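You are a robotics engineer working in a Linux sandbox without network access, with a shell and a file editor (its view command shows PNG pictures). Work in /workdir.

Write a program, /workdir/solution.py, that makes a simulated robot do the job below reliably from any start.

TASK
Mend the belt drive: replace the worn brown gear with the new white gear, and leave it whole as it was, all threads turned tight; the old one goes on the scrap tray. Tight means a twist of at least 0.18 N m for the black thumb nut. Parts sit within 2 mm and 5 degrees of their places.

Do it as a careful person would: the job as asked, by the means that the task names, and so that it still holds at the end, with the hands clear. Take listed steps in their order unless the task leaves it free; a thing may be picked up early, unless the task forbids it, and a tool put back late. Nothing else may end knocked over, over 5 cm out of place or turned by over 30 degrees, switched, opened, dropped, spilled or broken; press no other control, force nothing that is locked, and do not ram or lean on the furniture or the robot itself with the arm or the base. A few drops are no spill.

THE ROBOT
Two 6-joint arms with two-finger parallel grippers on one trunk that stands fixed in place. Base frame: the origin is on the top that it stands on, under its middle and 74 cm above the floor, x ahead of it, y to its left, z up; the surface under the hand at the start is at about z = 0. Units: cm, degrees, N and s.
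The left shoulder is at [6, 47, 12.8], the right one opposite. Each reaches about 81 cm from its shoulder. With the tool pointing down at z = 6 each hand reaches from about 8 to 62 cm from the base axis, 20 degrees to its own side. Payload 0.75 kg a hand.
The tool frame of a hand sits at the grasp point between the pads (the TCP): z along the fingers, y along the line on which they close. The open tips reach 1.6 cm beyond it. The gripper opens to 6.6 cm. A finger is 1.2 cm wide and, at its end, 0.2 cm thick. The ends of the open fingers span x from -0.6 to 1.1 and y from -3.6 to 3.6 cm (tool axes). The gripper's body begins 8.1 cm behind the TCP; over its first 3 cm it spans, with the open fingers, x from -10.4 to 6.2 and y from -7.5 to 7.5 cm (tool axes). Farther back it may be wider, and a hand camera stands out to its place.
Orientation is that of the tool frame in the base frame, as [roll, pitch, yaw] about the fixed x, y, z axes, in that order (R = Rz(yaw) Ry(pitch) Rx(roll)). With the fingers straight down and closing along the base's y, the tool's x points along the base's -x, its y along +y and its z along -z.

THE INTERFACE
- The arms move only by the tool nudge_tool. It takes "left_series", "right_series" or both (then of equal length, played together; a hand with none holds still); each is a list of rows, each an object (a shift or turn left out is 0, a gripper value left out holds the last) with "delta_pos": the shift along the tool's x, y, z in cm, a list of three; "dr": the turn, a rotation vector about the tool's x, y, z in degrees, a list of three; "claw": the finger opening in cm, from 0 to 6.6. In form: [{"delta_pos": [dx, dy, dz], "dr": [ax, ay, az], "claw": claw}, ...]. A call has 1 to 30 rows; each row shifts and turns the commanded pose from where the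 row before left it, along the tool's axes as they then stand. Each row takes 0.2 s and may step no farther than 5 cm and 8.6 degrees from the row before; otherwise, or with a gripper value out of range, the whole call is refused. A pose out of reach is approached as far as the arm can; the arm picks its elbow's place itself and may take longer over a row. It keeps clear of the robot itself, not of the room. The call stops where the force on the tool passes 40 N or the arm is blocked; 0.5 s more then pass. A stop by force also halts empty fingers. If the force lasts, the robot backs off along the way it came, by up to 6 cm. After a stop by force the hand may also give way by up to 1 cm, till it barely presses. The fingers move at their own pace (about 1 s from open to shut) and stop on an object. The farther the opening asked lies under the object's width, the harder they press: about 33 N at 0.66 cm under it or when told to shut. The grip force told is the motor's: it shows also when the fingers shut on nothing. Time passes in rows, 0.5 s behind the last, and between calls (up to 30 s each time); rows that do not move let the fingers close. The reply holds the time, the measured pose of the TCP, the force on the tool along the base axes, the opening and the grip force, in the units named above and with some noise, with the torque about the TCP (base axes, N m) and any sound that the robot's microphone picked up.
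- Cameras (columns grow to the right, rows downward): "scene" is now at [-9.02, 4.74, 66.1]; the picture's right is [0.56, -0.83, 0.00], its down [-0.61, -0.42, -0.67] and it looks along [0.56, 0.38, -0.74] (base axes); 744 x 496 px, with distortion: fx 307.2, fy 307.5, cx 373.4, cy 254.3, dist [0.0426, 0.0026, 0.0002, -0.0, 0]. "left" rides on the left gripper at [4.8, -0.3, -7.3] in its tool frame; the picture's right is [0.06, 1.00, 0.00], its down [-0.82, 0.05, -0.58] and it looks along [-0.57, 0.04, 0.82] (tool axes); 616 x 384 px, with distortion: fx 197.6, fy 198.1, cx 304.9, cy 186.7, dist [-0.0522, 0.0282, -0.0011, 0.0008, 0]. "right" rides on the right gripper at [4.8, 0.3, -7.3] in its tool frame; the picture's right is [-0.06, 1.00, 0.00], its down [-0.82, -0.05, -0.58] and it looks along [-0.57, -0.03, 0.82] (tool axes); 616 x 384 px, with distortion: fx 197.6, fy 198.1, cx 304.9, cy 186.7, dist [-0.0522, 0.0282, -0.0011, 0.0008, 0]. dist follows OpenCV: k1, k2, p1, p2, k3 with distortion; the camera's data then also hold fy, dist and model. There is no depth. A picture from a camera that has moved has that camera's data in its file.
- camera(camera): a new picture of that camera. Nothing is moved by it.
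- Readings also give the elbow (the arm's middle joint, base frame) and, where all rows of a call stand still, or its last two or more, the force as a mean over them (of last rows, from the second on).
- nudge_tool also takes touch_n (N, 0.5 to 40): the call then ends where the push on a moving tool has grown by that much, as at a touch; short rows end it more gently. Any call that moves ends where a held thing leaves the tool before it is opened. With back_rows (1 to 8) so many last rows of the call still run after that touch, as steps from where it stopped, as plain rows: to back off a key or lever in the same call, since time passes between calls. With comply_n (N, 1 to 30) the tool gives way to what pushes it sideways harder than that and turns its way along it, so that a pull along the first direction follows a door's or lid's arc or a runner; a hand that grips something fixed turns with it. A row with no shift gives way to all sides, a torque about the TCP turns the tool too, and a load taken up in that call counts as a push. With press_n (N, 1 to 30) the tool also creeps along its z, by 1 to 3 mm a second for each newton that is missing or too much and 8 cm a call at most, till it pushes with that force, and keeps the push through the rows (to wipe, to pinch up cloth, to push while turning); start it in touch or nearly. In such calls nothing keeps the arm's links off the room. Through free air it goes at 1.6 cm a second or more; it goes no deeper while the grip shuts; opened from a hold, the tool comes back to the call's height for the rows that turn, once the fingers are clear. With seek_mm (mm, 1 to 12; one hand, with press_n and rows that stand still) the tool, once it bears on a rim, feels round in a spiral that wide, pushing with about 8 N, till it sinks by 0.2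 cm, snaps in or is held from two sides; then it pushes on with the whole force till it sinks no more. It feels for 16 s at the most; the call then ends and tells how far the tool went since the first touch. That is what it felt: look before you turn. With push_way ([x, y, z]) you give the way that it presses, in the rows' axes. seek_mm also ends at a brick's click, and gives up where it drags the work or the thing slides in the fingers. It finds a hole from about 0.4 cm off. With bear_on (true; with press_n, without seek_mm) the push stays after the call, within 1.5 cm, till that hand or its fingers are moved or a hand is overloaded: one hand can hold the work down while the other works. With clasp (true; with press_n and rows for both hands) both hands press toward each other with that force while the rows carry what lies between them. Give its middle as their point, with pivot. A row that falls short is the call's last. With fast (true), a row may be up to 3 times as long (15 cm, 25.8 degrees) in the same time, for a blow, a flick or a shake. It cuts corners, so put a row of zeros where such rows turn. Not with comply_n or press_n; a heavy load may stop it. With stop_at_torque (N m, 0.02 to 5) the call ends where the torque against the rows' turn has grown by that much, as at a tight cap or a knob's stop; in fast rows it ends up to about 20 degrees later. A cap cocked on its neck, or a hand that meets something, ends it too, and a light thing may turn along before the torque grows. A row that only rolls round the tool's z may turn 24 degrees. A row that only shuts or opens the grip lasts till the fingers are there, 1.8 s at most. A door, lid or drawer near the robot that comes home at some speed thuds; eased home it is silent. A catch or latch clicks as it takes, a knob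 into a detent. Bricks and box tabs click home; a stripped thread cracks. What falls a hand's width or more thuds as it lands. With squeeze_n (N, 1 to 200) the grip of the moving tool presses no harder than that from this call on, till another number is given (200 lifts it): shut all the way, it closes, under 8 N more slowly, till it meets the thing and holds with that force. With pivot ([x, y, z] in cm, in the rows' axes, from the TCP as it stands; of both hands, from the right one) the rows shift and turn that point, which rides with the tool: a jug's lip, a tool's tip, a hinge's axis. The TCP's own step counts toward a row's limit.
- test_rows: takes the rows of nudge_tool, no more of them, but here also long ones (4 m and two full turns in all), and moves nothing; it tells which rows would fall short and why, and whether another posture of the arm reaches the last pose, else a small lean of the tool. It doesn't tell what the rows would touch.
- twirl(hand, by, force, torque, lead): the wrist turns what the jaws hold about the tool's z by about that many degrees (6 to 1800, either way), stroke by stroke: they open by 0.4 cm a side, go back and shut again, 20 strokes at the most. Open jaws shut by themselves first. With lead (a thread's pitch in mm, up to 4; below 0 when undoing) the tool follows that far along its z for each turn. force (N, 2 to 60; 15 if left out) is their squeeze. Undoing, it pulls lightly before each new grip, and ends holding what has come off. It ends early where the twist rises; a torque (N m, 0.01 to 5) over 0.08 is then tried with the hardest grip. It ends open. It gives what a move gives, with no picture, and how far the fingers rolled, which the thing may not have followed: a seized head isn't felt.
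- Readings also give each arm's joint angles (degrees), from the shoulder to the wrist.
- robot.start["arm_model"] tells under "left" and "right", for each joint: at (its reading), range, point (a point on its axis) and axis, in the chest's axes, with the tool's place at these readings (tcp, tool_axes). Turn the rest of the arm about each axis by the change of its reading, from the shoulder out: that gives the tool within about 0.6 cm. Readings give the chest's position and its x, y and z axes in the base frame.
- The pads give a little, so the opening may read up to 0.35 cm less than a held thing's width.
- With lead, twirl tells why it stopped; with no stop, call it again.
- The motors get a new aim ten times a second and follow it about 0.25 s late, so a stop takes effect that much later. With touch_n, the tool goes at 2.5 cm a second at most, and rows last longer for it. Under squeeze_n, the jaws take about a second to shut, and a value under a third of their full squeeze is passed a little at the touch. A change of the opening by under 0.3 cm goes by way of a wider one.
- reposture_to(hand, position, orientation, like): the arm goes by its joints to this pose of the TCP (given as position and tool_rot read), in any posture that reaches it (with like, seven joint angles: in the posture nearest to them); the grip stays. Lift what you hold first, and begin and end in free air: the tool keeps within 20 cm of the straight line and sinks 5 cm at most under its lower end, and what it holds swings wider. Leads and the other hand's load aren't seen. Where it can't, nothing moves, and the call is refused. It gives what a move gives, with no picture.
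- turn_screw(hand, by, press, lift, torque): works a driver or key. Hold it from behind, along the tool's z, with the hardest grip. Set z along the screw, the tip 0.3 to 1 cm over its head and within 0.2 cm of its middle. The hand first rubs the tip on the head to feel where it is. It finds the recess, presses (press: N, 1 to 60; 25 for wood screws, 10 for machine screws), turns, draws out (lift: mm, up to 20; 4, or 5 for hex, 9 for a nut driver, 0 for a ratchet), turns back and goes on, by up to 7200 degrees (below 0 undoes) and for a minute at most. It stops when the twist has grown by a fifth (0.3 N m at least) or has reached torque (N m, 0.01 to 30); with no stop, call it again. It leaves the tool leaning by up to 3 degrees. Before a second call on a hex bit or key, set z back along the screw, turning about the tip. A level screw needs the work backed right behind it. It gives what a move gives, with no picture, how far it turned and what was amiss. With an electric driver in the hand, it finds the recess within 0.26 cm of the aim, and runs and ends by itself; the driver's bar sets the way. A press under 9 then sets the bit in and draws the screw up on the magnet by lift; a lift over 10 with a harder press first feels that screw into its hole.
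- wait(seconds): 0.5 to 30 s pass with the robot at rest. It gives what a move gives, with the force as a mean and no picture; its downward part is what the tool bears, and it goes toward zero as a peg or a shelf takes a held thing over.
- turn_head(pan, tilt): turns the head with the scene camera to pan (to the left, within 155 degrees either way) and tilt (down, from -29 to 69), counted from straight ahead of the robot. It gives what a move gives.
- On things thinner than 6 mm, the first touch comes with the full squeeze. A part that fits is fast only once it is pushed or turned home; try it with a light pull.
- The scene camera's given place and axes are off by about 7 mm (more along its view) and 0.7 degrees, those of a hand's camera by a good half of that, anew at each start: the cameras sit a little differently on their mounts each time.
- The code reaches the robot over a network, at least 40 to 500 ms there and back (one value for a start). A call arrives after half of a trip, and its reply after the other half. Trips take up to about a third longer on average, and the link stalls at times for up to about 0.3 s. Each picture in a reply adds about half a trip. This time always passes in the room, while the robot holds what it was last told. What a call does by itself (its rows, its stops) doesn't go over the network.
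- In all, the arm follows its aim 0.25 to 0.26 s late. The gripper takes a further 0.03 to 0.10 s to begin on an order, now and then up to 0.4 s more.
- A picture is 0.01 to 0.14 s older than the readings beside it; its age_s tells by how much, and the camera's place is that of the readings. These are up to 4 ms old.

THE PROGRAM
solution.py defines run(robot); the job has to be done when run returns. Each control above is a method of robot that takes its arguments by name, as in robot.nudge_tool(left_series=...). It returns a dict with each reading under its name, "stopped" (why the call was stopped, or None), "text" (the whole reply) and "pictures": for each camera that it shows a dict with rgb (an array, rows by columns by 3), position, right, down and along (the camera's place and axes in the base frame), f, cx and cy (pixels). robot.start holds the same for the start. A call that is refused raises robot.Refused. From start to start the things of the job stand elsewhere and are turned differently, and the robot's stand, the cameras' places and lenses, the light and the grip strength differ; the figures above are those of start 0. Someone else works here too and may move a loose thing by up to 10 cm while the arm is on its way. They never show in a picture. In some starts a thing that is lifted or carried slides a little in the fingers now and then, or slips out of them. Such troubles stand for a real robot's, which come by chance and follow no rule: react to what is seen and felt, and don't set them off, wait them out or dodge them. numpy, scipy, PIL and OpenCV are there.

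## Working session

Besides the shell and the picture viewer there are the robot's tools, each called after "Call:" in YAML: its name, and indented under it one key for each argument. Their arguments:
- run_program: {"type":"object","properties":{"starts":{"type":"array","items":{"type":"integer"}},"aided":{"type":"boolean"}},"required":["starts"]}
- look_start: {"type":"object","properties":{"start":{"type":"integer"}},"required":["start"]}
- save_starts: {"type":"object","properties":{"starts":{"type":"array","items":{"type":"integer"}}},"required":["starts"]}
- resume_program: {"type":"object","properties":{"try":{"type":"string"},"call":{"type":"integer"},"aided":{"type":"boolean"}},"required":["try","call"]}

Start 0 reads:
time: 0.0
left_position: [31.84, 46.0, 30.06]
left_tool_rot: [179.9, -0.7, -180.0]
left_ft_force: [-0.1, -0.3, -0.5]
left_ft_torque: [0.02, 0.01, 0.05]
left_gripper_width: 6.59
left_finger_force: 0.0
left_joint angles: [2.3, -17.1, 0.0, 94.0, -0.1, 103.8, 2.2]
left_elbow: [3.02, 47.09, 43.03]
right_position: [30.06, -46.97, 32.5]
right_tool_rot: [179.9, -0.7, 180.0]
right_ft_force: [0.1, 0.3, -0.1]
right_ft_torque: [0.02, -0.01, -0.01]
right_gripper_width: 6.61
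right_finger_force: 0.1
right_joint angles: [0.1, -19.1, 0.0, 90.9, 0.1, 108.9, 0.0]
right_elbow: [1.83, -47.05, 42.85]
chest position: [-0.01, 0.0, 12.81]
chest axes: [[1.0, 0.0, 0.0], [0.0, 1.0, 0.0], [0.0, 0.0, 1.0]]
head pan, tilt: [34.1, 47.9]
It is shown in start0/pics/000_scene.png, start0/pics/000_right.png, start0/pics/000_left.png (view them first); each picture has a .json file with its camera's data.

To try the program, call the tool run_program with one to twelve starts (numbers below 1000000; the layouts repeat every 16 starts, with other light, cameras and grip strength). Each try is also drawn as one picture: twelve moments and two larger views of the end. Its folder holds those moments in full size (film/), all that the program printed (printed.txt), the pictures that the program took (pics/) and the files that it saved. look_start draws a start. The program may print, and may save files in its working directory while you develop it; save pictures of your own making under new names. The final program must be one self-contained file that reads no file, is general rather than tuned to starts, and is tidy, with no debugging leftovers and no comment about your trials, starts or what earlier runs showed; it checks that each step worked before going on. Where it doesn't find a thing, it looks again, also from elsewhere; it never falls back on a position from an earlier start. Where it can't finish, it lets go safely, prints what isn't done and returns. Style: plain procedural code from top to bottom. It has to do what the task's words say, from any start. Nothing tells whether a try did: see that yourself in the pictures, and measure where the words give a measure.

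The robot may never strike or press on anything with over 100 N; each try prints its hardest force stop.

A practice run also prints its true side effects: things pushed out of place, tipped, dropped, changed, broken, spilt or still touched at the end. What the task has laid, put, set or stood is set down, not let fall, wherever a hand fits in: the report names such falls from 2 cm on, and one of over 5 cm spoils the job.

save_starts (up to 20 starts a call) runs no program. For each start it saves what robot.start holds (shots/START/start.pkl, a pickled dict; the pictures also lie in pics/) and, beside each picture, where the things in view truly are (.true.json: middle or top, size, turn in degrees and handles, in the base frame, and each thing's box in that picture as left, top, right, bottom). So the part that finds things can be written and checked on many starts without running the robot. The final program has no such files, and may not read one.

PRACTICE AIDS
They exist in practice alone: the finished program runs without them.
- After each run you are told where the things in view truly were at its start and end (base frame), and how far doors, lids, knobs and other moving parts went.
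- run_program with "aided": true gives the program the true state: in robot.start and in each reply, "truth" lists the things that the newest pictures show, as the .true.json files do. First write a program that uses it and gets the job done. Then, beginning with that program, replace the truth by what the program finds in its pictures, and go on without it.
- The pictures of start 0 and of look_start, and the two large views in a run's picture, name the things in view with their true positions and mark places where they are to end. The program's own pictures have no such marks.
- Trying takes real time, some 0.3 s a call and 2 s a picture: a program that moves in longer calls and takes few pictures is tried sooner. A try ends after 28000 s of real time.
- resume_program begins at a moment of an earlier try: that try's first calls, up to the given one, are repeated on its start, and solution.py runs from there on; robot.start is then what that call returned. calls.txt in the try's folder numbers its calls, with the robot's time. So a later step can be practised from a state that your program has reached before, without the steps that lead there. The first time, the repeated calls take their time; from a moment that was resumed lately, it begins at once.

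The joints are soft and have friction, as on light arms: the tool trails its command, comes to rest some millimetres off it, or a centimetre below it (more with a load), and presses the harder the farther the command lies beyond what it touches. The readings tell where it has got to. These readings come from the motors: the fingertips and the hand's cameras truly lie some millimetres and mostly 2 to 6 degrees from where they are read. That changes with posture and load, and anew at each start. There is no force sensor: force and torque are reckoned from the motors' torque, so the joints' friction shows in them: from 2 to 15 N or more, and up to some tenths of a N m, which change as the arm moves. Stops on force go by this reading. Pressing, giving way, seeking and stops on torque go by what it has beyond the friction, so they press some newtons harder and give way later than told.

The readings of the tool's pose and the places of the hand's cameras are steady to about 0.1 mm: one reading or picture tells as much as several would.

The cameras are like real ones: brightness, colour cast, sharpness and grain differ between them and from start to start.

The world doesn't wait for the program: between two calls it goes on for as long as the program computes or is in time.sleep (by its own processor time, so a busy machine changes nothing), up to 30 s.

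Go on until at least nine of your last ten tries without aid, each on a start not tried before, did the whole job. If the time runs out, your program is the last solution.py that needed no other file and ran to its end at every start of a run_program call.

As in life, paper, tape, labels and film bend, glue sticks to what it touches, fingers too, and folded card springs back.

```bash
cd /workdir && ls -laR . | head -50 && cat start0/pics/*.json
```

```text
.:
total 16
drwxr-xr-x  4 agent agent 4096 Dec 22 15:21 .
drwxr-xr-x 22 root  root  4096 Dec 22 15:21 ..
drwxr-xr-x  2 agent agent 4096 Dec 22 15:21 pics
drwxr-xr-x  3 agent agent 4096 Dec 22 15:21 start0

./pics:
total 8
drwxr-xr-x 2 agent agent 4096 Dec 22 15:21 .
drwxr-xr-x 4 agent agent 4096 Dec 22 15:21 ..

./start0:
total 12
drwxr-xr-x 3 agent agent 4096 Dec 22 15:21 .
drwxr-xr-x 4 agent agent 4096 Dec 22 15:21 ..
drwxr-xr-x 2 agent agent 4096 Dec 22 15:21 pics

./start0/pics:
total 1008
drwxr-xr-x 2 agent agent   4096 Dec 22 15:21 .
drwxr-xr-x 3 agent agent   4096 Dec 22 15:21 ..
-rw-r--r-- 1 agent agent    274 Jan  1  1970 000_left.json
-rw-r--r-- 1 agent agent 291537 Jan  1  1970 000_left.png
-rw-r--r-- 1 agent agent    277 Jan  1  1970 000_right.json
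-rw-r--r-- 1 agent agent 287890 Jan  1  1970 000_right.png
-rw-r--r-- 1 agent agent    267 Jan  1  1970 000_scene.json
-rw-r--r-- 1 agent agent 422706 Jan  1  1970 000_scene.png
{"position": [27.12, 45.66, 37.48], "right": [-0.0596, 0.9982, 0.0018], "down": [0.8234, 0.0481, 0.5655], "along": [0.5644, 0.0352, -0.8248], "f": 197.6, "cx": 304.9, "cy": 186.7, "fy": 198.1, "dist": [-0.0522, 0.0282, -0.0011, 0.0008, 0], "model": "radial", "age_s": 0.036}{"position": [25.42, -46.68, 39.95], "right": [0.0606, 0.9981, -0.0003], "down": [0.8231, -0.0498, 0.5657], "along": [0.5646, -0.0345, -0.8246], "f": 197.6, "cx": 304.9, "cy": 186.7, "fy": 198.1, "dist": [-0.0522, 0.0282, -0.0011, 0.0008, 0], "model": "radial", "age_s": 0.034}{"position": [-9.02, 4.74, 66.1], "right": [0.5611, -0.8277, 0.0], "down": [-0.6141, -0.4163, -0.6705], "along": [0.555, 0.3762, -0.7419], "f": 307.2, "cx": 373.4, "cy": 254.3, "fy": 307.5, "dist": [0.0426, 0.0026, 0.0002, -0.0, 0], "model": "radial", "age_s": 0.054}
```

View /workdir/start0/pics/000_scene.png

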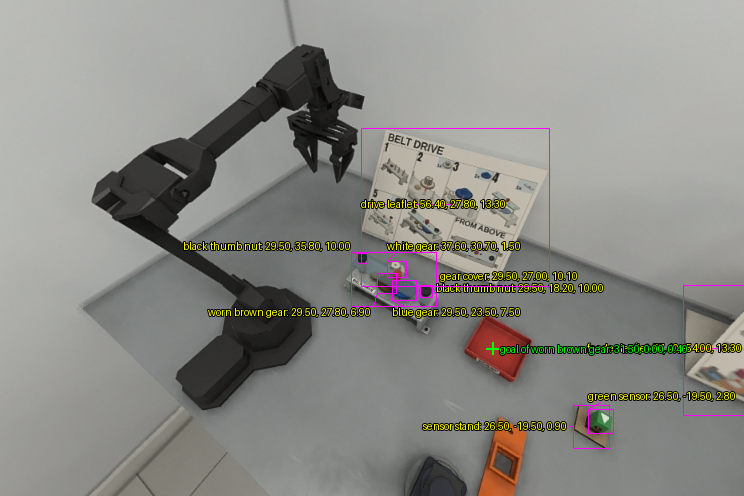

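View /workdir/start0/pics/000_right.png

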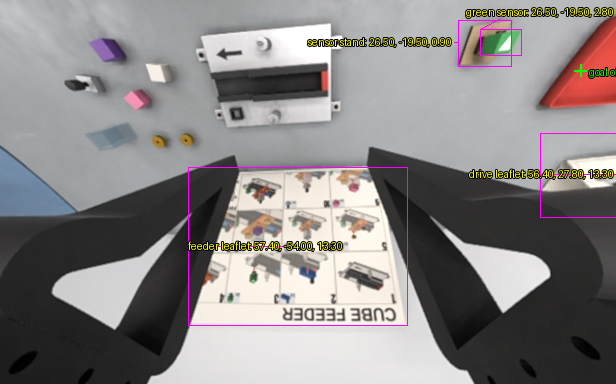

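View /workdir/start0/pics/000_left.png

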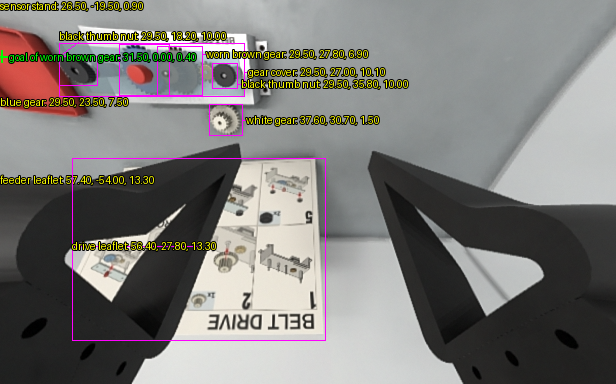

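Call:
save_starts:
  starts: [0,1,2,3,4,5,6,7,8,9,10,11,12,13,14,15]

```text
shots/0: start.pkl, pics/000_scene.true.json, pics/000_right.true.json, pics/000_left.true.json
shots/1: start.pkl, pics/000_scene.true.json, pics/000_right.true.json, pics/000_left.true.json
shots/2: start.pkl, pics/000_scene.true.json, pics/000_right.true.json, pics/000_left.true.json
shots/3: start.pkl, pics/000_scene.true.json, pics/000_right.true.json, pics/000_left.true.json
shots/4: start.pkl, pics/000_scene.true.json, pics/000_right.true.json, pics/000_left.true.json
shots/5: start.pkl, pics/000_scene.true.json, pics/000_right.true.json, pics/000_left.true.json
shots/6: start.pkl, pics/000_scene.true.json, pics/000_right.true.json, pics/000_left.true.json
shots/7: start.pkl, pics/000_scene.true.json, pics/000_right.true.json, pics/000_left.true.json
shots/8: start.pkl, pics/000_scene.true.json, pics/000_right.true.json, pics/000_left.true.json
shots/9: start.pkl, pics/000_scene.true.json, pics/000_right.true.json, pics/000_left.true.json
shots/10: start.pkl, pics/000_scene.true.json, pics/000_right.true.json, pics/000_left.true.json
shots/11: start.pkl, pics/000_scene.true.json, pics/000_right.true.json, pics/000_left.true.json
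shots/12: start.pkl, pics/000_scene.true.json, pics/000_right.true.json, pics/000_left.true.json
shots/13: start.pkl, pics/000_scene.true.json, pics/000_right.true.json, pics/000_left.true.json
shots/14: start.pkl, pics/000_scene.true.json, pics/000_right.true.json, pics/000_left.true.json
shots/15: start.pkl, pics/000_scene.true.json, pics/000_right.true.json, pics/000_left.true.json
```

```bash
cd /workdir && ls shots/0 shots/0/pics && for c in scene left right; do cat shots/0/pics/000_$c.true.json; echo; done; python3 -c "
import pickle
s=pickle.load(open('shots/0/start.pkl','rb'))
for k,v in s.items():
    if k=='pictures':
        for c,p in v.items():
            print(c,{a:(b if a!='rgb' else b.shape) for a,b in p.items()})
    else: print(k,':',v)
"; nproc; free -g; python3 -c "import cv2, scipy, numpy; print(cv2.__version__, scipy.__version__, numpy.__version__)"; pip list 2>/dev/null
```

```text
shots/0:
pics
start.pkl

shots/0/pics:
000_left.json
000_left.png
000_left.true.json
000_right.json
000_right.png
000_right.true.json
000_scene.json
000_scene.png
000_scene.true.json
{"time_s": 0.0, "things": [{"name": "white gear", "centre": [37.6, 30.7, 1.5], "size": [5.9, 5.9, 3.0], "yaw": -112.0, "tilt": 0, "foot_top_z": [0.0, 3.0], "box": [387, 261, 406, 277]}, {"name": "blue gear", "centre": [29.5, 23.5, 7.5], "size": [5.9, 5.9, 2.2], "yaw": -90.0, "tilt": 0, "foot_top_z": [6.4, 8.6], "box": [392, 280, 416, 300]}, {"name": "gear cover", "centre": [29.5, 27.0, 10.1], "size": [20.8, 5.0, 2.8], "yaw": -90.0, "tilt": 0, "foot_top_z": [8.7, 11.5], "box": [351, 252, 436, 306]}, {"name": "black thumb nut", "centre": [29.5, 35.8, 10.0], "size": [2.6, 2.6, 1.5], "yaw": -90.0, "tilt": 0, "foot_top_z": [9.3, 10.8], "box": [357, 253, 367, 263]}, {"name": "black thumb nut",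 "centre": [29.5, 18.2, 10.0], "size": [2.6, 2.6, 1.5], "yaw": -90.0, "tilt": 0, "foot_top_z": [9.3, 10.8], "box": [420, 285, 432, 297]}, {"name": "worn brown gear", "centre": [29.5, 27.8, 6.9], "size": [5.9, 5.9, 3.0], "yaw": -90.0, "tilt": 0, "foot_top_z": [5.4, 8.4], "box": [377, 273, 396, 293]}, {"name": "scrap tray", "top": [31.5, 0.0, 0.4], "size": [10.0, 10.0], "yaw": -93.0}, {"name": "feeder leaflet", "centre": [57.4, -54.0, 13.3], "size": [42.0, 19.3, 26.5], "yaw": -90.0, "tilt": 0, "foot_top_z": [0.0, 26.5], "box": [683, 285, 771, 415]}, {"name": "drive leaflet", "centre": [56.4, 27.8, 13.3], "size": [42.0, 19.3, 26.5], "yaw": -86.0, "tilt": 0, "foot_top_z": [0.0, 26.5], "box": [361, 128, 549, 286]}, {"name": "green sensor", "centre": [26.5, -19.5, 2.8], "size": [2.2, 2.4, 4.4], "yaw": -90.0, "tilt": 0, "foot_top_z": [0.6, 5.0], "box": [588, 409, 613, 433]}, {"name": "sensor stand", "centre": [26.5, -19.5, 0.9], "size": [5.0, 5.0, 1.7], "yaw": -90.0, "tilt": 0, "foot_top_z": [0.0, 1.7], "box": [573, 405, 609, 448]}]}
{"time_s": 0.0, "things": [{"name": "white gear", "centre": [37.6, 30.7, 1.5], "size": [5.9, 5.9, 3.0], "yaw": -112.0, "tilt": 0, "foot_top_z": [0.0, 3.0], "box": [209, 104, 242, 135]}, {"name": "blue gear", "centre": [29.5, 23.5, 7.5], "size": [5.9, 5.9, 2.2], "yaw": -90.0, "tilt": 0, "foot_top_z": [6.4, 8.6], "box": [119, 44, 169, 95]}, {"name": "gear cover", "centre": [29.5, 27.0, 10.1], "size": [20.8, 5.0, 2.8], "yaw": -90.0, "tilt": 0, "foot_top_z": [8.7, 11.5], "box": [59, 43, 244, 96]}, {"name": "black thumb nut", "centre": [29.5, 35.8, 10.0], "size": [2.6, 2.6, 1.5], "yaw": -90.0, "tilt": 0, "foot_top_z": [9.3, 10.8], "box": [212, 63, 237, 88]}, {"name": "black thumb nut", "centre": [29.5, 18.2, 10.0], "size": [2.6, 2.6, 1.5], "yaw": -90.0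, "tilt": 0, "foot_top_z": [9.3, 10.8], "box": [59, 56, 97, 85]}, {"name": "worn brown gear", "centre": [29.5, 27.8, 6.9], "size": [5.9, 5.9, 3.0], "yaw": -90.0, "tilt": 0, "foot_top_z": [5.4, 8.4], "box": [157, 46, 202, 95]}, {"name": "scrap tray", "top": [31.5, 0.0, 0.4], "size": [10.0, 10.0], "yaw": -93.0}, {"name": "feeder leaflet", "centre": [57.4, -54.0, 13.3], "size": [42.0, 19.3, 26.5], "yaw": -90.0, "tilt": 0, "foot_top_z": [0.0, 26.5], "box": [-208, 152, -74, 209]}, {"name": "drive leaflet", "centre": [56.4, 27.8, 13.3], "size": [42.0, 19.3, 26.5], "yaw": -86.0, "tilt": 0, "foot_top_z": [0.0, 26.5], "box": [72, 158, 325, 340]}, {"name": "green sensor", "centre": [26.5, -19.5, 2.8], "size": [2.2, 2.4, 4.4], "yaw": -90.0, "tilt": 0, "foot_top_z": [0.6, 5.0]}, {"name": "sensor stand", "centre": [26.5, -19.5, 0.9], "size": [5.0, 5.0, 1.7], "yaw": -90.0, "tilt": 0, "foot_top_z": [0.0, 1.7], "box": [-252, -18, -195, 18]}]}
{"time_s": 0.0, "things": [{"name": "white gear", "centre": [37.6, 30.7, 1.5], "size": [5.9, 5.9, 3.0], "yaw": -112.0, "tilt": 0, "foot_top_z": [0.0, 3.0]}, {"name": "blue gear", "centre": [29.5, 23.5, 7.5], "size": [5.9, 5.9, 2.2], "yaw": -90.0, "tilt": 0, "foot_top_z": [6.4, 8.6]}, {"name": "gear cover", "centre": [29.5, 27.0, 10.1], "size": [20.8, 5.0, 2.8], "yaw": -90.0, "tilt": 0, "foot_top_z": [8.7, 11.5]}, {"name": "black thumb nut", "centre": [29.5, 35.8, 10.0], "size": [2.6, 2.6, 1.5], "yaw": -90.0, "tilt": 0, "foot_top_z": [9.3, 10.8]}, {"name": "black thumb nut", "centre": [29.5, 18.2, 10.0], "size": [2.6, 2.6, 1.5], "yaw": -90.0, "tilt": 0, "foot_top_z": [9.3, 10.8]}, {"name": "worn brown gear", "centre": [29.5, 27.8, 6.9], "size": [5.9, 5.9, 3.0], "yaw": -90.0, "tilt": 0, "foot_top_z": [5.4, 8.4]}, {"name": "scrap tray", "top": [31.5,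 0.0, 0.4], "size": [10.0, 10.0], "yaw": -93.0}, {"name": "feeder leaflet", "centre": [57.4, -54.0, 13.3], "size": [42.0, 19.3, 26.5], "yaw": -90.0, "tilt": 0, "foot_top_z": [0.0, 26.5], "box": [188, 167, 407, 325]}, {"name": "drive leaflet", "centre": [56.4, 27.8, 13.3], "size": [42.0, 19.3, 26.5], "yaw": -86.0, "tilt": 0, "foot_top_z": [0.0, 26.5], "box": [540, 133, 824, 217]}, {"name": "green sensor", "centre": [26.5, -19.5, 2.8], "size": [2.2, 2.4, 4.4], "yaw": -90.0, "tilt": 0, "foot_top_z": [0.6, 5.0], "box": [480, 29, 521, 55]}, {"name": "sensor stand", "centre": [26.5, -19.5, 0.9], "size": [5.0, 5.0, 1.7], "yaw": -90.0, "tilt": 0, "foot_top_z": [0.0, 1.7], "box": [458, 20, 511, 66]}]}
stopped : None
text : time: 0.0
left_position: [31.84, 46.0, 30.06]
left_tool_rot: [179.9, -0.7, -180.0]
left_ft_force: [-0.1, -0.3, -0.5]
left_ft_torque: [0.02, 0.01, 0.05]
left_gripper_width: 6.59
left_finger_force: 0.0
left_joint angles: [2.3, -17.1, 0.0, 94.0, -0.1, 103.8, 2.2]
left_elbow: [3.02, 47.09, 43.03]
right_position: [30.06, -46.97, 32.5]
right_tool_rot: [179.9, -0.7, 180.0]
right_ft_force: [0.1, 0.3, -0.1]
right_ft_torque: [0.02, -0.01, -0.01]
right_gripper_width: 6.61
right_finger_force: 0.1
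right_joint angles: [0.1, -19.1, 0.0, 90.9, 0.1, 108.9, 0.0]
right_elbow: [1.83, -47.05, 42.85]
chest position: [-0.01, 0.0, 12.81]
chest axes: [[1.0, 0.0, 0.0], [0.0, 1.0, 0.0], [0.0, 0.0, 1.0]]
head pan, tilt: [34.1, 47.9]
time : 0.0
left_position : [31.84, 46.0, 30.06]
left_tool_rot : [179.9, -0.7, -180.0]
left_ft_force : [-0.1, -0.3, -0.5]
left_ft_torque : [0.02, 0.01, 0.05]
left_gripper_width : 6.59
left_finger_force : 0.0
left_joint angles : [2.3, -17.1, 0.0, 94.0, -0.1, 103.8, 2.2]
left_elbow : [3.02, 47.09, 43.03]
right_position : [30.06, -46.97, 32.5]
right_tool_rot : [179.9, -0.7, 180.0]
right_ft_force : [0.1, 0.3, -0.1]
right_ft_torque : [0.02, -0.01, -0.01]
right_gripper_width : 6.61
right_finger_force : 0.1
right_joint angles : [0.1, -19.1, 0.0, 90.9, 0.1, 108.9, 0.0]
right_elbow : [1.83, -47.05, 42.85]
chest position : [-0.01, 0.0, 12.81]
chest axes : [[1.0, 0.0, 0.0], [0.0, 1.0, 0.0], [0.0, 0.0, 1.0]]
head pan, tilt : [34.1, 47.9]
scene {'position': array([-9.02,  4.74, 66.1 ]), 'right': array([ 0.5611, -0.8277,  0.    ]), 'down': array([-0.6141, -0.4163, -0.6705]), 'along': array([ 0.555 ,  0.3762, -0.7419]), 'f': 307.2, 'cx': 373.4, 'cy': 254.3, 'fy': 307.5, 'dist': array([ 0.0426,  0.0026,  0.0002, -0.    ,  0.    ]), 'model': 'radial', 'age_s': 0.054, 'rgb': (496, 744, 3)}
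right {'position': array([ 25.42, -46.68,  39.95]), 'right': array([ 6.060e-02,  9.981e-01, -3.000e-04]), 'down': array([ 0.8231, -0.0498,  0.5657]), 'along': array([ 0.5646, -0.0345, -0.8246]), 'f': 197.6, 'cx': 304.9, 'cy': 186.7, 'fy': 198.1, 'dist': array([-0.0522,  0.0282, -0.0011,  0.0008,  0.    ]), 'model': 'radial', 'age_s': 0.034, 'rgb': (384, 616, 3)}
left {'position': array([27.12, 45.66, 37.48]), 'right': array([-0.0596,  0.9982,  0.0018]), 'down': array([0.8234, 0.0481, 0.5655]), 'along': array([ 0.5644,  0.0352, -0.8248]), 'f': 197.6, 'cx': 304.9, 'cy': 186.7, 'fy': 198.1, 'dist': array([-0.0522,  0.0282, -0.0011,  0.0008,  0.    ]), 'model': 'radial', 'age_s': 0.036, 'rgb': (384, 616, 3)}
arm_model : {'left': {'at': [2.29, -17.08, 0.0, 93.95, -0.11, 103.85, 2.25], 'range': [[-175.0, 175.0], [-104.0, 70.0], [0.0, 0.0], [2.0, 178.0], [-175.0, 175.0], [-105.0, 126.0], [-175.0, 175.0]], 'point': [[6.0, 47.0, -4.8], [6.0, 47.0, 0.0], [6.0, 47.0, 0.0], [2.89, 47.12, 30.43], [22.35, 46.35, 34.97], [32.08, 45.96, 37.24], [31.95, 45.98, 26.77]], 'axis': [[0.0, 0.0, -1.0], [0.04, 0.9992, 0.0], [0.0, 0.0, 0.0], [0.04, 0.9992, 0.0], [-0.9731, 0.0389, -0.2271], [0.0395, 0.9992, 0.0018], [0.0125, -0.0023, 0.9999]], 'slides': [False, False, False, False, False, False, False], 'tcp': [31.84, 46.0, 17.27], 'tool_axes': [[-0.9999, -0.0005, 0.0117], [-0.0005, 1.0, 0.0023], [-0.0117, 0.0023, -0.9999]]}, 'right': {'at': [0.06, -19.11, 0.0, 90.9, 0.07, 108.91, 0.02], 'range': [[-175.0, 175.0], [-104.0, 70.0], [0.0, 0.0], [2.0, 178.0], [-175.0, 175.0], [-105.0, 126.0], [-175.0, 175.0]], 'point': [[6.0, -47.0, -4.8], [6.0, -47.0, 0.0], [6.0, -47.0, 0.0], [1.81, -47.0, 30.3], [20.8, -46.98, 36.55], [30.3, -46.97, 39.67], [30.18, -46.96, 29.2]], 'axis': [[0.0, 0.0, 1.0], [-0.001,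 1.0, 0.0], [0.0, 0.0, 0.0], [-0.001, 1.0, 0.0], [0.9499, 0.001, 0.3125], [-0.0014, 1.0, 0.0011], [-0.0122, 0.0011, -0.9999]], 'slides': [False, False, False, False, False, False, False], 'tcp': [30.07, -46.95, 19.7], 'tool_axes': [[-0.9999, -0.0002, 0.0114], [-0.0002, 1.0, 0.0011], [-0.0114, 0.0011, -0.9999]]}}
2
               total        used        free      shared  buff/cache   available
Mem:               3           0           3           0           0           3
Swap:              0           0           0
4.12.0 1.16.1 2.3.5
```

```bash
cd /workdir && python3 -c "
import json,glob,pickle
for i in range(16):
    seen={}
    for c in ['scene','left','right']:
        d=json.load(open(f'shots/{i}/pics/000_{c}.true.json'))
        th=d if isinstance(d,list) else d.get('things',d)
        for t in th:
            seen[(t['name'],str(t.get('middle',t.get('top'))))]=t
    s=pickle.load(open(f'shots/{i}/start.pkl','rb'))
    print('=====',i,s['left_position'],s['right_position'],s['head pan, tilt'] if 'head pan, tilt' in s else '',s['pictures']['scene']['position'])
    for k,t in sorted(seen.items()):
        print('  ',{a:b for a,b in t.items() if a not in('box',)})
" | head -150
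```

```text
===== 0 [31.84, 46.0, 30.06] [30.06, -46.97, 32.5] [34.1, 47.9] [-9.02  4.74 66.1 ]
   {'name': 'black thumb nut', 'centre': [29.5, 18.2, 10.0], 'size': [2.6, 2.6, 1.5], 'yaw': -90.0, 'tilt': 0, 'foot_top_z': [9.3, 10.8]}
   {'name': 'blue gear', 'centre': [29.5, 23.5, 7.5], 'size': [5.9, 5.9, 2.2], 'yaw': -90.0, 'tilt': 0, 'foot_top_z': [6.4, 8.6]}
   {'name': 'drive leaflet', 'centre': [56.4, 27.8, 13.3], 'size': [42.0, 19.3, 26.5], 'yaw': -86.0, 'tilt': 0, 'foot_top_z': [0.0, 26.5]}
   {'name': 'feeder leaflet', 'centre': [57.4, -54.0, 13.3], 'size': [42.0, 19.3, 26.5], 'yaw': -90.0, 'tilt': 0, 'foot_top_z': [0.0, 26.5]}
   {'name': 'gear cover', 'centre': [29.5, 27.0, 10.1], 'size': [20.8, 5.0, 2.8], 'yaw': -90.0, 'tilt': 0, 'foot_top_z': [8.7, 11.5]}
   {'name': 'green sensor', 'centre': [26.5, -19.5, 2.8], 'size': [2.2, 2.4, 4.4], 'yaw': -90.0, 'tilt': 0, 'foot_top_z': [0.6, 5.0]}
   {'name': 'scrap tray', 'top': [31.5, 0.0, 0.4], 'size': [10.0, 10.0], 'yaw': -93.0}
   {'name': 'sensor stand', 'centre': [26.5, -19.5, 0.9], 'size': [5.0, 5.0, 1.7], 'yaw': -90.0, 'tilt': 0, 'foot_top_z': [0.0, 1.7]}
   {'name': 'white gear', 'centre': [37.6, 30.7, 1.5], 'size': [5.9, 5.9, 3.0], 'yaw': -112.0, 'tilt': 0, 'foot_top_z': [0.0, 3.0]}
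   {'name': 'worn brown gear', 'centre': [29.5, 27.8, 6.9], 'size': [5.9, 5.9, 3.0], 'yaw': -90.0, 'tilt': 0, 'foot_top_z': [5.4, 8.4]}
===== 1 [29.6, 41.13, 29.43] [30.06, -47.02, 32.5] [32.9, 53.2] [-9.38  4.28 65.34]
   {'name': 'black thumb nut', 'centre': [39.5, 18.2, 10.0], 'size': [2.6, 2.6, 1.5], 'yaw': -90.0, 'tilt': 0, 'foot_top_z': [9.3, 10.8]}
   {'name': 'blue gear', 'centre': [39.5, 23.5, 7.5], 'size': [5.9, 5.9, 2.2], 'yaw': -90.0, 'tilt': 0, 'foot_top_z': [6.4, 8.6]}
   {'name': 'blue pusher', 'centre': [15.0, -24.0, 2.5], 'size': [7.0, 2.5, 5.0], 'yaw': -98.0, 'tilt': 0, 'foot_top_z': [0.0, 5.0]}
   {'name': 'drive leaflet', 'centre': [59.7, 30.7, 13.3], 'size': [42.0, 19.3, 26.5], 'yaw': -103.0, 'tilt': 0, 'foot_top_z': [0.0, 26.5]}
   {'name': 'feeder leaflet', 'centre': [67.4, -54.0, 13.3], 'size': [42.0, 19.3, 26.5], 'yaw': -90.0, 'tilt': 0, 'foot_top_z': [0.0, 26.5]}
   {'name': 'gear cover', 'centre': [39.5, 27.0, 10.1], 'size': [20.8, 5.0, 2.8], 'yaw': -90.0, 'tilt': 0, 'foot_top_z': [8.7, 11.5]}
   {'name': 'green sensor', 'centre': [36.5, -19.5, 2.8], 'size': [2.2, 2.4, 4.4], 'yaw': -90.0, 'tilt': 0, 'foot_top_z': [0.6, 5.0]}
   {'name': 'scrap tray', 'top': [41.5, 0.0, 0.4], 'size': [10.0, 10.0], 'yaw': -93.0}
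   {'name': 'sensor stand', 'centre': [36.5, -19.5, 0.9], 'size': [5.0, 5.0, 1.7], 'yaw': -90.0, 'tilt': 0, 'foot_top_z': [0.0, 1.7]}
   {'name': 'white gear', 'centre': [25.7, 40.2, 1.5], 'size': [5.9, 5.9, 3.0], 'yaw': -163.0, 'tilt': 0, 'foot_top_z': [0.0, 3.0]}
   {'name': 'worn brown gear', 'centre': [39.5, 27.8, 6.9], 'size': [5.9, 5.9, 3.0], 'yaw': -90.0, 'tilt': 0, 'foot_top_z': [5.4, 8.4]}
===== 2 [28.03, 31.15, 34.18] [30.08, -47.0, 32.49] [23.3, 45.3] [-8.03  3.42 66.48]
   {'name': 'black thumb nut', 'centre': [34.5, 13.2, 10.0], 'size': [2.6, 2.6, 1.5], 'yaw': -90.0, 'tilt': 0, 'foot_top_z': [9.3, 10.8]}
   {'name': 'blue gear', 'centre': [34.5, 18.5, 7.5], 'size': [5.9, 5.9, 2.2], 'yaw': -90.0, 'tilt': 0, 'foot_top_z': [6.4, 8.6]}
   {'name': 'drive leaflet', 'centre': [56.9, 29.1, 13.3], 'size': [42.0, 19.3, 26.5], 'yaw': -101.0, 'tilt': 0, 'foot_top_z': [0.0, 26.5]}
   {'name': 'feeder leaflet', 'centre': [62.4, -59.0, 13.3], 'size': [42.0, 19.3, 26.5], 'yaw': -90.0, 'tilt': 0, 'foot_top_z': [0.0, 26.5]}
   {'name': 'gear cover', 'centre': [34.5, 22.0, 10.1], 'size': [20.8, 5.0, 2.8], 'yaw': -90.0, 'tilt': 0, 'foot_top_z': [8.7, 11.5]}
   {'name': 'green sensor', 'centre': [31.5, -24.5, 2.8], 'size': [2.2, 2.4, 4.4], 'yaw': -90.0, 'tilt': 0, 'foot_top_z': [0.6, 5.0]}
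   {'name': 'scrap tray', 'top': [36.5, -5.0, 0.4], 'size': [10.0, 10.0], 'yaw': -93.0}
   {'name': 'sensor stand', 'centre': [31.5, -24.5, 0.9], 'size': [5.0, 5.0, 1.7], 'yaw': -90.0, 'tilt': 0, 'foot_top_z': [0.0, 1.7]}
   {'name': 'white gear', 'centre': [32.3, 42.9, 1.5], 'size': [5.9, 5.9, 3.0], 'yaw': -108.0, 'tilt': 0, 'foot_top_z': [0.0, 3.0]}
   {'name': 'worn brown gear', 'centre': [34.5, 22.8, 6.9], 'size': [5.9, 5.9, 3.0], 'yaw': -90.0, 'tilt': 0, 'foot_top_z': [5.4, 8.4]}
===== 3 [37.18, 34.73, 29.17] [30.1, -47.0, 32.52] [9.0, 47.5] [-7.62  1.33 66.16]
   {'name': 'black thumb nut', 'centre': [39.5, 8.2, 10.0], 'size': [2.6, 2.6, 1.5], 'yaw': -90.0, 'tilt': 0, 'foot_top_z': [9.3, 10.8]}
   {'name': 'blue gear', 'centre': [39.5, 13.5, 7.5], 'size': [5.9, 5.9, 2.2], 'yaw': -90.0, 'tilt': 0, 'foot_top_z': [6.4, 8.6]}
   {'name': 'blue pusher', 'centre': [15.0, -34.0, 2.5], 'size': [7.0, 2.5, 5.0], 'yaw': -98.0, 'tilt': 0, 'foot_top_z': [0.0, 5.0]}
   {'name': 'drive leaflet', 'centre': [62.1, 8.4, 13.3], 'size': [42.0, 19.3, 26.5], 'yaw': -88.0, 'tilt': 0, 'foot_top_z': [0.0, 26.5]}
   {'name': 'gear cover', 'centre': [39.5, 17.0, 10.1], 'size': [20.8, 5.0, 2.8], 'yaw': -90.0, 'tilt': 0, 'foot_top_z': [8.7, 11.5]}
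   {'name': 'green sensor', 'centre': [36.5, -29.5, 2.8], 'size': [2.2, 2.4, 4.4], 'yaw': -90.0, 'tilt': 0, 'foot_top_z': [0.6, 5.0]}
   {'name': 'orange bridge', 'centre': [21.0, -18.0, 1.1], 'size': [5.0, 14.0, 2.2], 'yaw': -86.0, 'tilt': 0, 'foot_top_z': [0.0, 2.2]}
   {'name': 'scrap tray', 'top': [41.5, -10.0, 0.4], 'size': [10.0, 10.0], 'yaw': -93.0}
   {'name': 'sensor stand', 'centre': [36.5, -29.5, 0.9], 'size': [5.0, 5.0, 1.7], 'yaw': -90.0, 'tilt': 0, 'foot_top_z': [0.0, 1.7]}
   {'name': 'white gear', 'centre': [38.9, 37.0, 1.5], 'size': [5.9, 5.9, 3.0], 'yaw': -161.0, 'tilt': 0, 'foot_top_z': [0.0, 3.0]}
   {'name': 'worn brown gear', 'centre': [39.5, 17.8, 6.9], 'size': [5.9, 5.9, 3.0], 'yaw': -90.0, 'tilt': 0, 'foot_top_z': [5.4, 8.4]}
===== 4 [33.49, 34.11, 30.68] [30.07, -47.0, 32.48] [27.4, 43.5] [-8.15  4.07 66.76]
   {'name': 'black thumb nut', 'centre': [39.5, 13.2, 10.0], 'size': [2.6, 2.6, 1.5], 'yaw': -90.0, 'tilt': 0, 'foot_top_z': [9.3, 10.8]}
   {'name': 'blue gear', 'centre': [39.5, 18.5, 7.5], 'size': [5.9, 5.9, 2.2], 'yaw': -90.0, 'tilt': 0, 'foot_top_z': [6.4, 8.6]}
   {'name': 'blue pusher', 'centre': [15.0, -29.0, 2.5], 'size': [7.0, 2.5, 5.0], 'yaw': -98.0, 'tilt': 0, 'foot_top_z': [0.0, 5.0]}
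   {'name': 'drive leaflet', 'centre': [57.5, 27.8, 13.3], 'size': [42.0, 19.3, 26.5], 'yaw': -91.0, 'tilt': 0, 'foot_top_z': [0.0, 26.5]}
   {'name': 'gear cover', 'centre': [39.5, 22.0, 10.1], 'size': [20.8, 5.0, 2.8], 'yaw': -90.0, 'tilt': 0, 'foot_top_z': [8.7, 11.5]}
   {'name': 'green sensor', 'centre': [36.5, -24.5, 2.8], 'size': [2.2, 2.4, 4.4], 'yaw': -90.0, 'tilt': 0, 'foot_top_z': [0.6, 5.0]}
   {'name': 'scrap tray', 'top': [41.5, -5.0, 0.4], 'size': [10.0, 10.0], 'yaw': -93.0}
   {'name': 'sensor stand', 'centre': [36.5, -24.5, 0.9], 'size': [5.0, 5.0, 1.7], 'yaw': -90.0, 'tilt': 0, 'foot_top_z': [0.0, 1.7]}
   {'name': 'white gear', 'centre': [34.3, 38.9, 1.5], 'size': [5.9, 5.9, 3.0], 'yaw': 117.0, 'tilt': 0, 'foot_top_z': [0.0, 3.0]}
   {'name': 'worn brown gear', 'centre': [39.5, 22.8, 6.9], 'size': [5.9, 5.9, 3.0], 'yaw': -90.0, 'tilt': 0, 'foot_top_z': [5.4, 8.4]}
===== 5 [37.39, 45.16, 30.25] [30.08, -46.93, 32.52] [8.7, 66.0] [-9.79  0.95 63.75]
   {'name': 'black thumb nut', 'centre': [29.5, 18.2, 10.0], 'size': [2.6, 2.6, 1.5], 'yaw': -90.0, 'tilt': 0, 'foot_top_z': [9.3, 10.8]}
   {'name': 'blue gear', 'centre': [29.5, 23.5, 7.5], 'size': [5.9, 5.9, 2.2], 'yaw': -90.0, 'tilt': 0, 'foot_top_z': [6.4, 8.6]}
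   {'name': 'drive leaflet', 'centre': [55.6, 18.2, 13.3], 'size': [42.0, 19.3, 26.5], 'yaw': -95.0, 'tilt': 0, 'foot_top_z': [0.0, 26.5]}
   {'name': 'feeder leaflet', 'centre': [57.4, -54.0, 13.3], 'size': [42.0, 19.3, 26.5], 'yaw': -90.0, 'tilt': 0, 'foot_top_z': [0.0, 26.5]}
   {'name': 'gear cover', 'centre': [29.5, 27.0, 10.1], 'size': [20.8, 5.0, 2.8], 'yaw': -90.0, 'tilt': 0, 'foot_top_z': [8.7, 11.5]}
   {'name': 'green sensor', 'centre': [26.5, -19.5, 2.8], 'size': [2.2, 2.4, 4.4], 'yaw': -90.0, 'tilt': 0, 'foot_top_z': [0.6, 5.0]}
   {'name': 'scrap tray', 'top': [31.5, 0.0, 0.4], 'size': [10.0, 10.0], 'yaw': -93.0}
   {'name': 'sensor stand', 'centre': [26.5, -19.5, 0.9], 'size': [5.0, 5.0, 1.7], 'yaw': -90.0, 'tilt': 0, 'foot_top_z': [0.0, 1.7]}
   {'name': 'white gear', 'centre': [38.9, 21.6, 1.5], 'size': [5.9, 5.9, 3.0], 'yaw': 97.0, 'tilt': 0, 'foot_top_z': [0.0, 3.0]}
   {'name': 'worn brown gear', 'centre': [29.5, 27.8, 6.9], 'size': [5.9, 5.9, 3.0], 'yaw': -90.0, 'tilt': 0, 'foot_top_z': [5.4, 8.4]}
===== 6 [40.03, 42.0, 26.46] [30.07, -46.95, 32.49] [25.0, 51.9] [-8.72  3.38 65.51]
   {'name': 'black thumb nut', 'centre': [24.5, 13.2, 10.0], 'size': [2.6, 2.6, 1.5], 'yaw': -90.0, 'tilt': 0, 'foot_top_z': [9.3, 10.8]}
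   {'name': 'blue gear', 'centre': [24.5, 18.5, 7.5], 'size': [5.9, 5.9, 2.2], 'yaw': -90.0, 'tilt': 0, 'foot_top_z': [6.4, 8.6]}
   {'name': 'drive leaflet', 'centre': [51.3, 16.3, 13.3], 'size': [42.0, 19.3, 26.5], 'yaw': -89.0, 'tilt': 0, 'foot_top_z': [0.0, 26.5]}
   {'name': 'feeder leaflet', 'centre': [52.4, -59.0, 13.3], 'size': [42.0, 19.3, 26.5], 'yaw': -90.0, 'tilt': 0, 'foot_top_z': [0.0, 26.5]}
   {'name': 'gear cover', 'centre': [24.5, 22.0, 10.1], 'size': [20.8, 5.0, 2.8], 'yaw': -90.0, 'tilt': 0, 'foot_top_z': [8.7, 11.5]}
   {'name': 'green sensor', 'centre': [21.5, -24.5, 2.8], 'size': [2.2, 2.4, 4.4], 'yaw': -90.0, 'tilt': 0, 'foot_top_z': [0.6, 5.0]}
   {'name': 'scrap tray', 'top': [26.5, -5.0, 0.4], 'size': [10.0, 10.0], 'yaw': -93.0}
   {'name': 'sensor stand', 'centre': [21.5, -24.5, 0.9], 'size': [5.0, 5.0, 1.7], 'yaw': -90.0, 'tilt': 0, 'foot_top_z': [0.0, 1.7]}
   {'name': 'white gear', 'centre': [35.2, 33.2, 1.5], 'size': [5.9, 5.9, 3.0], 'yaw': -158.0, 'tilt': 0, 'foot_top_z': [0.0, 3.0]}
   {'name': 'worn brown gear', 'centre': [24.5, 22.8, 6.9], 'size': [5.9, 5.9, 3.0], 'yaw': -90.0, 'tilt': 0, 'foot_top_z': [5.4, 8.4]}
===== 7 [36.26, 37.62, 26.49] [30.04, -47.04, 32.5] [23.9, 52.9] [-8.76  3.21 65.38]
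   {'name': 'black thumb nut', 'centre': [29.5, 18.2, 10.0], 'size': [2.6, 2.6, 1.5], 'yaw': -90.0, 'tilt': 0, 'foot_top_z': [9.3, 10.8]}
   {'name': 'blue gear', 'centre': [29.5, 23.5, 7.5], 'size': [5.9, 5.9, 2.2], 'yaw': -90.0, 'tilt': 0, 'foot_top_z': [6.4, 8.6]}
   {'name': 'drive leaflet', 'centre': [52.2, 24.4, 13.3], 'size': [42.0, 19.3, 26.5], 'yaw': -89.0, 'tilt': 0, 'foot_top_z': [0.0, 26.5]}
   {'name': 'feeder leaflet', 'centre': [57.4, -54.0, 13.3], 'size': [42.0, 19.3, 26.5], 'yaw': -90.0, 'tilt': 0, 'foot_top_z': [0.0, 26.5]}
   {'name': 'gear cover', 'centre': [29.5, 27.0, 10.1], 'size': [20.8, 5.0, 2.8], 'yaw': -90.0, 'tilt': 0, 'foot_top_z': [8.7, 11.5]}
   {'name': 'green sensor', 'centre': [26.5, -19.5, 2.8], 'size': [2.2, 2.4, 4.4], 'yaw': -90.0, 'tilt': 0, 'foot_top_z': [0.6, 5.0]}
   {'name': 'scrap tray', 'top': [31.5, 0.0, 0.4], 'size': [10.0, 10.0], 'yaw': -93.0}
   {'name': 'sensor stand', 'centre': [26.5, -19.5, 0.9], 'size': [5.0, 5.0, 1.7], 'yaw': -90.0, 'tilt': 0, 'foot_top_z': [0.0, 1.7]}
   {'name': 'white gear', 'centre': [18.6, 32.9, 1.5], 'size': [5.9, 5.9, 3.0], 'yaw': -29.0, 'tilt': 0, 'foot_top_z': [0.0, 3.0]}
   {'name': 'worn brown gear', 'centre': [29.5, 27.8, 6.9], 'size': [5.9, 5.9, 3.0], 'yaw': -90.0, 'tilt': 0, 'foot_top_z': [5.4, 8.4]}
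===== 8 [36.6, 47.71, 26.52] [30.06, -47.01, 32.5] [22.6, 47.4] [-8.17  3.27 66.16]
   {'name': 'black thumb nut', 'centre': [29.5, 8.2, 10.0], 'size': [2.6, 2.6, 1.5], 'yaw': -90.0, 'tilt': 0, 'foot_top_z': [9.3, 10.8]}
   {'name': 'blue gear', 'centre': [29.5, 13.5, 7.5], 'size': [5.9, 5.9, 2.2], 'yaw': -90.0, 'tilt': 0, 'foot_top_z': [6.4, 8.6]}
   {'name': 'drive leaflet', 'centre': [51.0, 20.5, 13.3], 'size': [42.0, 19.3, 26.5], 'yaw': -88.0, 'tilt': 0, 'foot_top_z': [0.0, 26.5]}
   {'name': 'feeder leaflet', 'centre': [57.4, -64.0, 13.3], 'size': [42.0, 19.3, 26.5], 'yaw': -90.0, 'tilt': 0, 'foot_top_z': [0.0, 26.5]}
   {'name': 'gear cover', 'centre': [29.5, 17.0, 10.1], 'size': [20.8, 5.0, 2.8], 'yaw': -90.0, 'tilt': 0, 'foot_top_z': [8.7, 11.5]}
   {'name': 'green sensor', 'centre': [26.5, -29.5, 2.8], 'size': [2.2, 2.4, 4.4], 'yaw': -90.0, 'tilt': 0, 'foot_top_z': [0.6, 5.0]}
   {'name': 'scrap tray', 'top': [31.5, -10.0, 0.4], 'size': [10.0, 10.0], 'yaw': -93.0}
   {'name': 'sensor stand', 'centre': [26.5, -29.5, 0.9], 'size': [5.0, 5.0, 1.7], 'yaw': -90.0, 'tilt': 0, 'foot_top_z': [0.0, 1.7]}
   {'name': 'white gear', 'centre': [11.7, 32.9, 1.5], 'size': [5.9, 5.9, 3.0], 'yaw': -100.0, 'tilt': 0, 'foot_top_z': [0.0, 3.0]}
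   {'name': 'worn brown gear', 'centre': [29.5, 17.8, 6.9], 'size': [5.9, 5.9, 3.0], 'yaw': -90.0, 'tilt': 0, 'foot_top_z': [5.4, 8.4]}
===== 9 [36.01, 39.37, 29.01] [30.06, -47.01, 32.49] [23.1, 51.7] [-8.59  3.15 65.54]
   {'name': 'black thumb nut', 'centre': [29.5, 18.2, 10.0], 'size': [2.6, 2.6, 1.5], 'yaw': -90.0, 'tilt': 0, 'foot_top_z': [9.3, 10.8]}
   {'name': 'blue gear', 'centre': [29.5, 23.5, 7.5], 'size': [5.9, 5.9, 2.2], 'yaw': -90.0, 'tilt': 0, 'foot_top_z': [6.4, 8.6]}
   {'name': 'drive leaflet', 'centre': [51.7, 34.3, 13.3], 'size': [42.0, 19.3, 26.5], 'yaw': -102.0, 'tilt': 0, 'foot_top_z': [0.0, 26.5]}
   {'name': 'feeder leaflet', 'centre': [57.4, -54.0, 13.3], 'size': [42.0, 19.3, 26.5], 'yaw': -90.0, 'tilt': 0, 'foot_top_z': [0.0, 26.5]}
   {'name': 'gear cover', 'centre': [29.5, 27.0, 10.1], 'size': [20.8, 5.0, 2.8], 'yaw': -90.0, 'tilt': 0, 'foot_top_z': [8.7, 11.5]}
   {'name': 'green sensor', 'centre': [26.5, -19.5, 2.8], 'size': [2.2, 2.4, 4.4], 'yaw': -90.0, 'tilt': 0, 'foot_top_z': [0.6, 5.0]}
   {'name': 'scrap tray', 'top': [31.5, 0.0, 0.4], 'size': [10.0, 10.0], 'yaw': -93.0}
   {'name': 'sensor stand', 'centre': [26.5, -19.5, 0.9], 'size': [5.0, 5.0, 1.7], 'yaw': -90.0, 'tilt': 0, 'foot_top_z': [0.0, 1.7]}
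   {'name': 'white gear', 'centre': [12.0, 17.0, 1.5], 'size': [5.9, 5.9, 3.0], 'yaw': -155.0, 'tilt': 0, 'foot_top_z': [0.0, 3.0]}
   {'name': 'worn brown gear', 'centre': [29.5, 27.8, 6.9], 'size': [5.9, 5.9, 3.0], 'yaw': -90.0, 'tilt': 0, 'foot_top_z': [5.4, 8.4]}
===== 10 [36.92, 44.17, 31.15] [30.09, -47.01, 32.53] [9.1, 60.9] [-9.12  1.09 64.34]
   {'name': 'black thumb nut', 'centre': [39.5, 8.2, 10.0], 'size': [2.6, 2.6, 1.5], 'yaw': -90.0, 'tilt': 0, 'foot_top_z': [9.3, 10.8]}
   {'name': 'blue gear', 'centre': [39.5, 13.5, 7.5], 'size': [5.9, 5.9, 2.2], 'yaw': -90.0, 'tilt': 0, 'foot_top_z': [6.4, 8.6]}
   {'name': 'blue pusher', 'centre': [15.0, -34.0, 2.5], 'size': [7.0, 2.5, 5.0], 'yaw': -98.0, 'tilt': 0, 'foot_top_z': [0.0, 5.0]}
   {'name': 'drive leaflet', 'centre': [61.0, 21.7, 13.3], 'size': [42.0, 19.3, 26.5], 'yaw': -107.0, 'tilt': 0, 'foot_top_z': [0.0, 26.5]}
   {'name': 'gear cover', 'centre': [39.5, 17.0, 10.1], 'size': [20.8, 5.0, 2.8], 'yaw': -90.0, 'tilt': 0, 'foot_top_z': [8.7, 11.5]}
   {'name': 'green sensor', 'centre': [36.5, -29.5, 2.8], 'size': [2.2, 2.4, 4.4], 'yaw': -90.0, 'tilt': 0, 'foot_top_z': [0.6, 5.0]}
   {'name': 'orange bridge', 'centre': [21.0, -18.0, 1.1], 'size': [5.0, 14.0, 2.2], 'yaw': -86.0, 'tilt': 0, 'foot_top_z': [0.0, 2.2]}
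   {'name': 'scrap tray', 'top': [41.5, -10.0, 0.4], 'size': [10.0, 10.0], 'yaw': -93.0}
   {'name': 'sensor stand', 'centre': [36.5, -29.5, 0.9], 'size': [5.0, 5.0, 1.7], 'yaw': -90.0, 'tilt': 0, 'foot_top_z': [0.0, 1.7]}
   {'name': 'white gear', 'centre': [28.4, 45.5, 1.5], 'size': [5.9, 5.9, 3.0], 'yaw': -119.0, 'tilt': 0, 'foot_top_z': [0.0, 3.0]}
   {'name': 'worn brown gear', 'centre': [39.5, 17.8, 6.9], 'size': [5.9, 5.9, 3.0], 'yaw': -90.0, 'tilt': 0, 'foot_top_z': [5.4, 8.4]}
===== 11 [27.32, 22.56, 30.2] [28.78, -2.43, 26.28] [8.1, 42.1] [-7.13  1.27 66.98]
   {'name': 'black thumb nut', 'centre': [39.5, 8.2, 10.0], 'size': [2.6, 2.6, 1.5], 'yaw': -90.0, 'tilt': 0, 'foot_top_z': [9.3, 10.8]}
   {'name': 'blue gear', 'centre': [39.5, 13.5, 7.5], 'size': [5.9, 5.9, 2.2], 'yaw': -90.0, 'tilt': 0, 'foot_top_z': [6.4, 8.6]}
   {'name': 'blue pusher', 'centre': [15.0, -34.0, 2.5], 'size': [7.0, 2.5, 5.0], 'yaw': -98.0, 'tilt': 0, 'foot_top_z': [0.0, 5.0]}
   {'name': 'drive leaflet', 'centre': [65.5, 15.8, 13.3], 'size': [42.0, 19.3, 26.5], 'yaw': -89.0, 'tilt': 0, 'foot_top_z': [0.0, 26.5]}
   {'name': 'gear cover', 'centre': [39.5, 17.0, 10.1], 'size': [20.8, 5.0, 2.8], 'yaw': -90.0, 'tilt': 0, 'foot_top_z': [8.7, 11.5]}
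   {'name': 'green sensor', 'centre': [36.5, -29.5, 2.8], 'size': [2.2, 2.4, 4.4], 'yaw': -90.0, 'tilt': 0, 'foot_top_z': [0.6, 5.0]}
   {'name': 'orange bridge', 'centre': [21.0, -18.0, 1.1], 'size': [5.0, 14.0, 2.2], 'yaw': -86.0, 'tilt': 0, 'foot_top_z': [0.0, 2.2]}
   {'name': 'scrap tray', 'centre': [41.5, -10.0, 1.1], 'size': [11.0, 11.0, 2.2], 'yaw': -93.0, 'tilt': 0, 'foot_top_z': [0.0, 2.2]}
   {'name': 'scrap tray', 'top': [41.5, -10.0, 0.4], 'size': [10.0, 10.0], 'yaw': -93.0}
   {'name': 'sensor stand', 'centre': [36.5, -29.5, 0.9], 'size': [5.0, 5.0, 1.7], 'yaw': -90.0, 'tilt': 0, 'foot_top_z': [0.0, 1.7]}
   {'name': 'white gear', 'centre': [49.7, 20.2, 1.5], 'size': [5.9, 5.9, 3.0], 'yaw': -49.0, 'tilt': 0, 'foot_top_z': [0.0, 3.0]}
   {'name': 'worn brown gear', 'centre': [39.5, 17.8, 6.9], 'size': [5.9, 5.9, 3.0], 'yaw': -90.0, 'tilt': 0, 'foot_top_z': [5.4, 8.4]}
===== 12 [28.18, 30.96, 35.74] [30.06, -46.99, 32.49] [30.9, 52.6] [-9.19  4.08 65.41]
   {'name': 'black thumb nut', 'centre': [29.5, 8.2, 10.0], 'size': [2.6, 2.6, 1.5], 'yaw': -90.0, 'tilt': 0, 'foot_top_z': [9.3, 10.8]}
   {'name': 'blue gear', 'centre': [29.5, 13.5, 7.5], 'size': [5.9, 5.9, 2.2], 'yaw': -90.0, 'tilt': 0, 'foot_top_z': [6.4, 8.6]}
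   {'name': 'blue pusher', 'centre': [5.0, -34.0, 2.5], 'size': [7.0, 2.5, 5.0], 'yaw': -98.0, 'tilt': 0, 'foot_top_z': [0.0, 5.0]}
   {'name': 'feeder leaflet', 'centre': [57.4, -64.0, 13.3], 'size': [42.0, 19.3, 26.5], 'yaw': -90.0, 'tilt': 0, 'foot_top_z': [0.0, 26.5]}
   {'name': 'gear cover', 'centre': [29.5, 17.0, 10.1], 'size': [20.8, 5.0, 2.8], 'yaw': -90.0, 'tilt': 0, 'foot_top_z': [8.7, 11.5]}
   {'name': 'green sensor', 'centre': [26.5, -29.5, 2.8], 'size': [2.2, 2.4, 4.4], 'yaw': -90.0, 'tilt': 0, 'foot_top_z': [0.6, 5.0]}
   {'name': 'scrap tray', 'top': [31.5, -10.0, 0.4], 'size': [10.0, 10.0], 'yaw': -93.0}
   {'name': 'sensor stand', 'centre': [26.5, -29.5, 0.9], 'size': [5.0, 5.0, 1.7], 'yaw': -90.0, 'tilt': 0, 'foot_top_z': [0.0, 1.7]}
   {'name': 'white gear', 'centre': [32.2, 35.8, 1.5], 'size': [5.9, 5.9, 3.0], 'yaw': -99.0, 'tilt': 0, 'foot_top_z': [0.0, 3.0]}
   {'name': 'worn brown gear', 'centre': [29.5, 17.8, 6.9], 'size': [5.9, 5.9, 3.0], 'yaw': -90.0, 'tilt': 0, 'foot_top_z': [5.4, 8.4]}
===== 13 [36.32, 43.43, 30.07] [30.05, -47.02, 32.51] [9.4, 55.8] [-8.52  1.24 64.98]
   {'name': 'black thumb nut', 'centre': [34.5, 18.2, 10.0], 'size': [2.6, 2.6, 1.5], 'yaw': -90.0, 'tilt': 0, 'foot_top_z': [9.3, 10.8]}
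```

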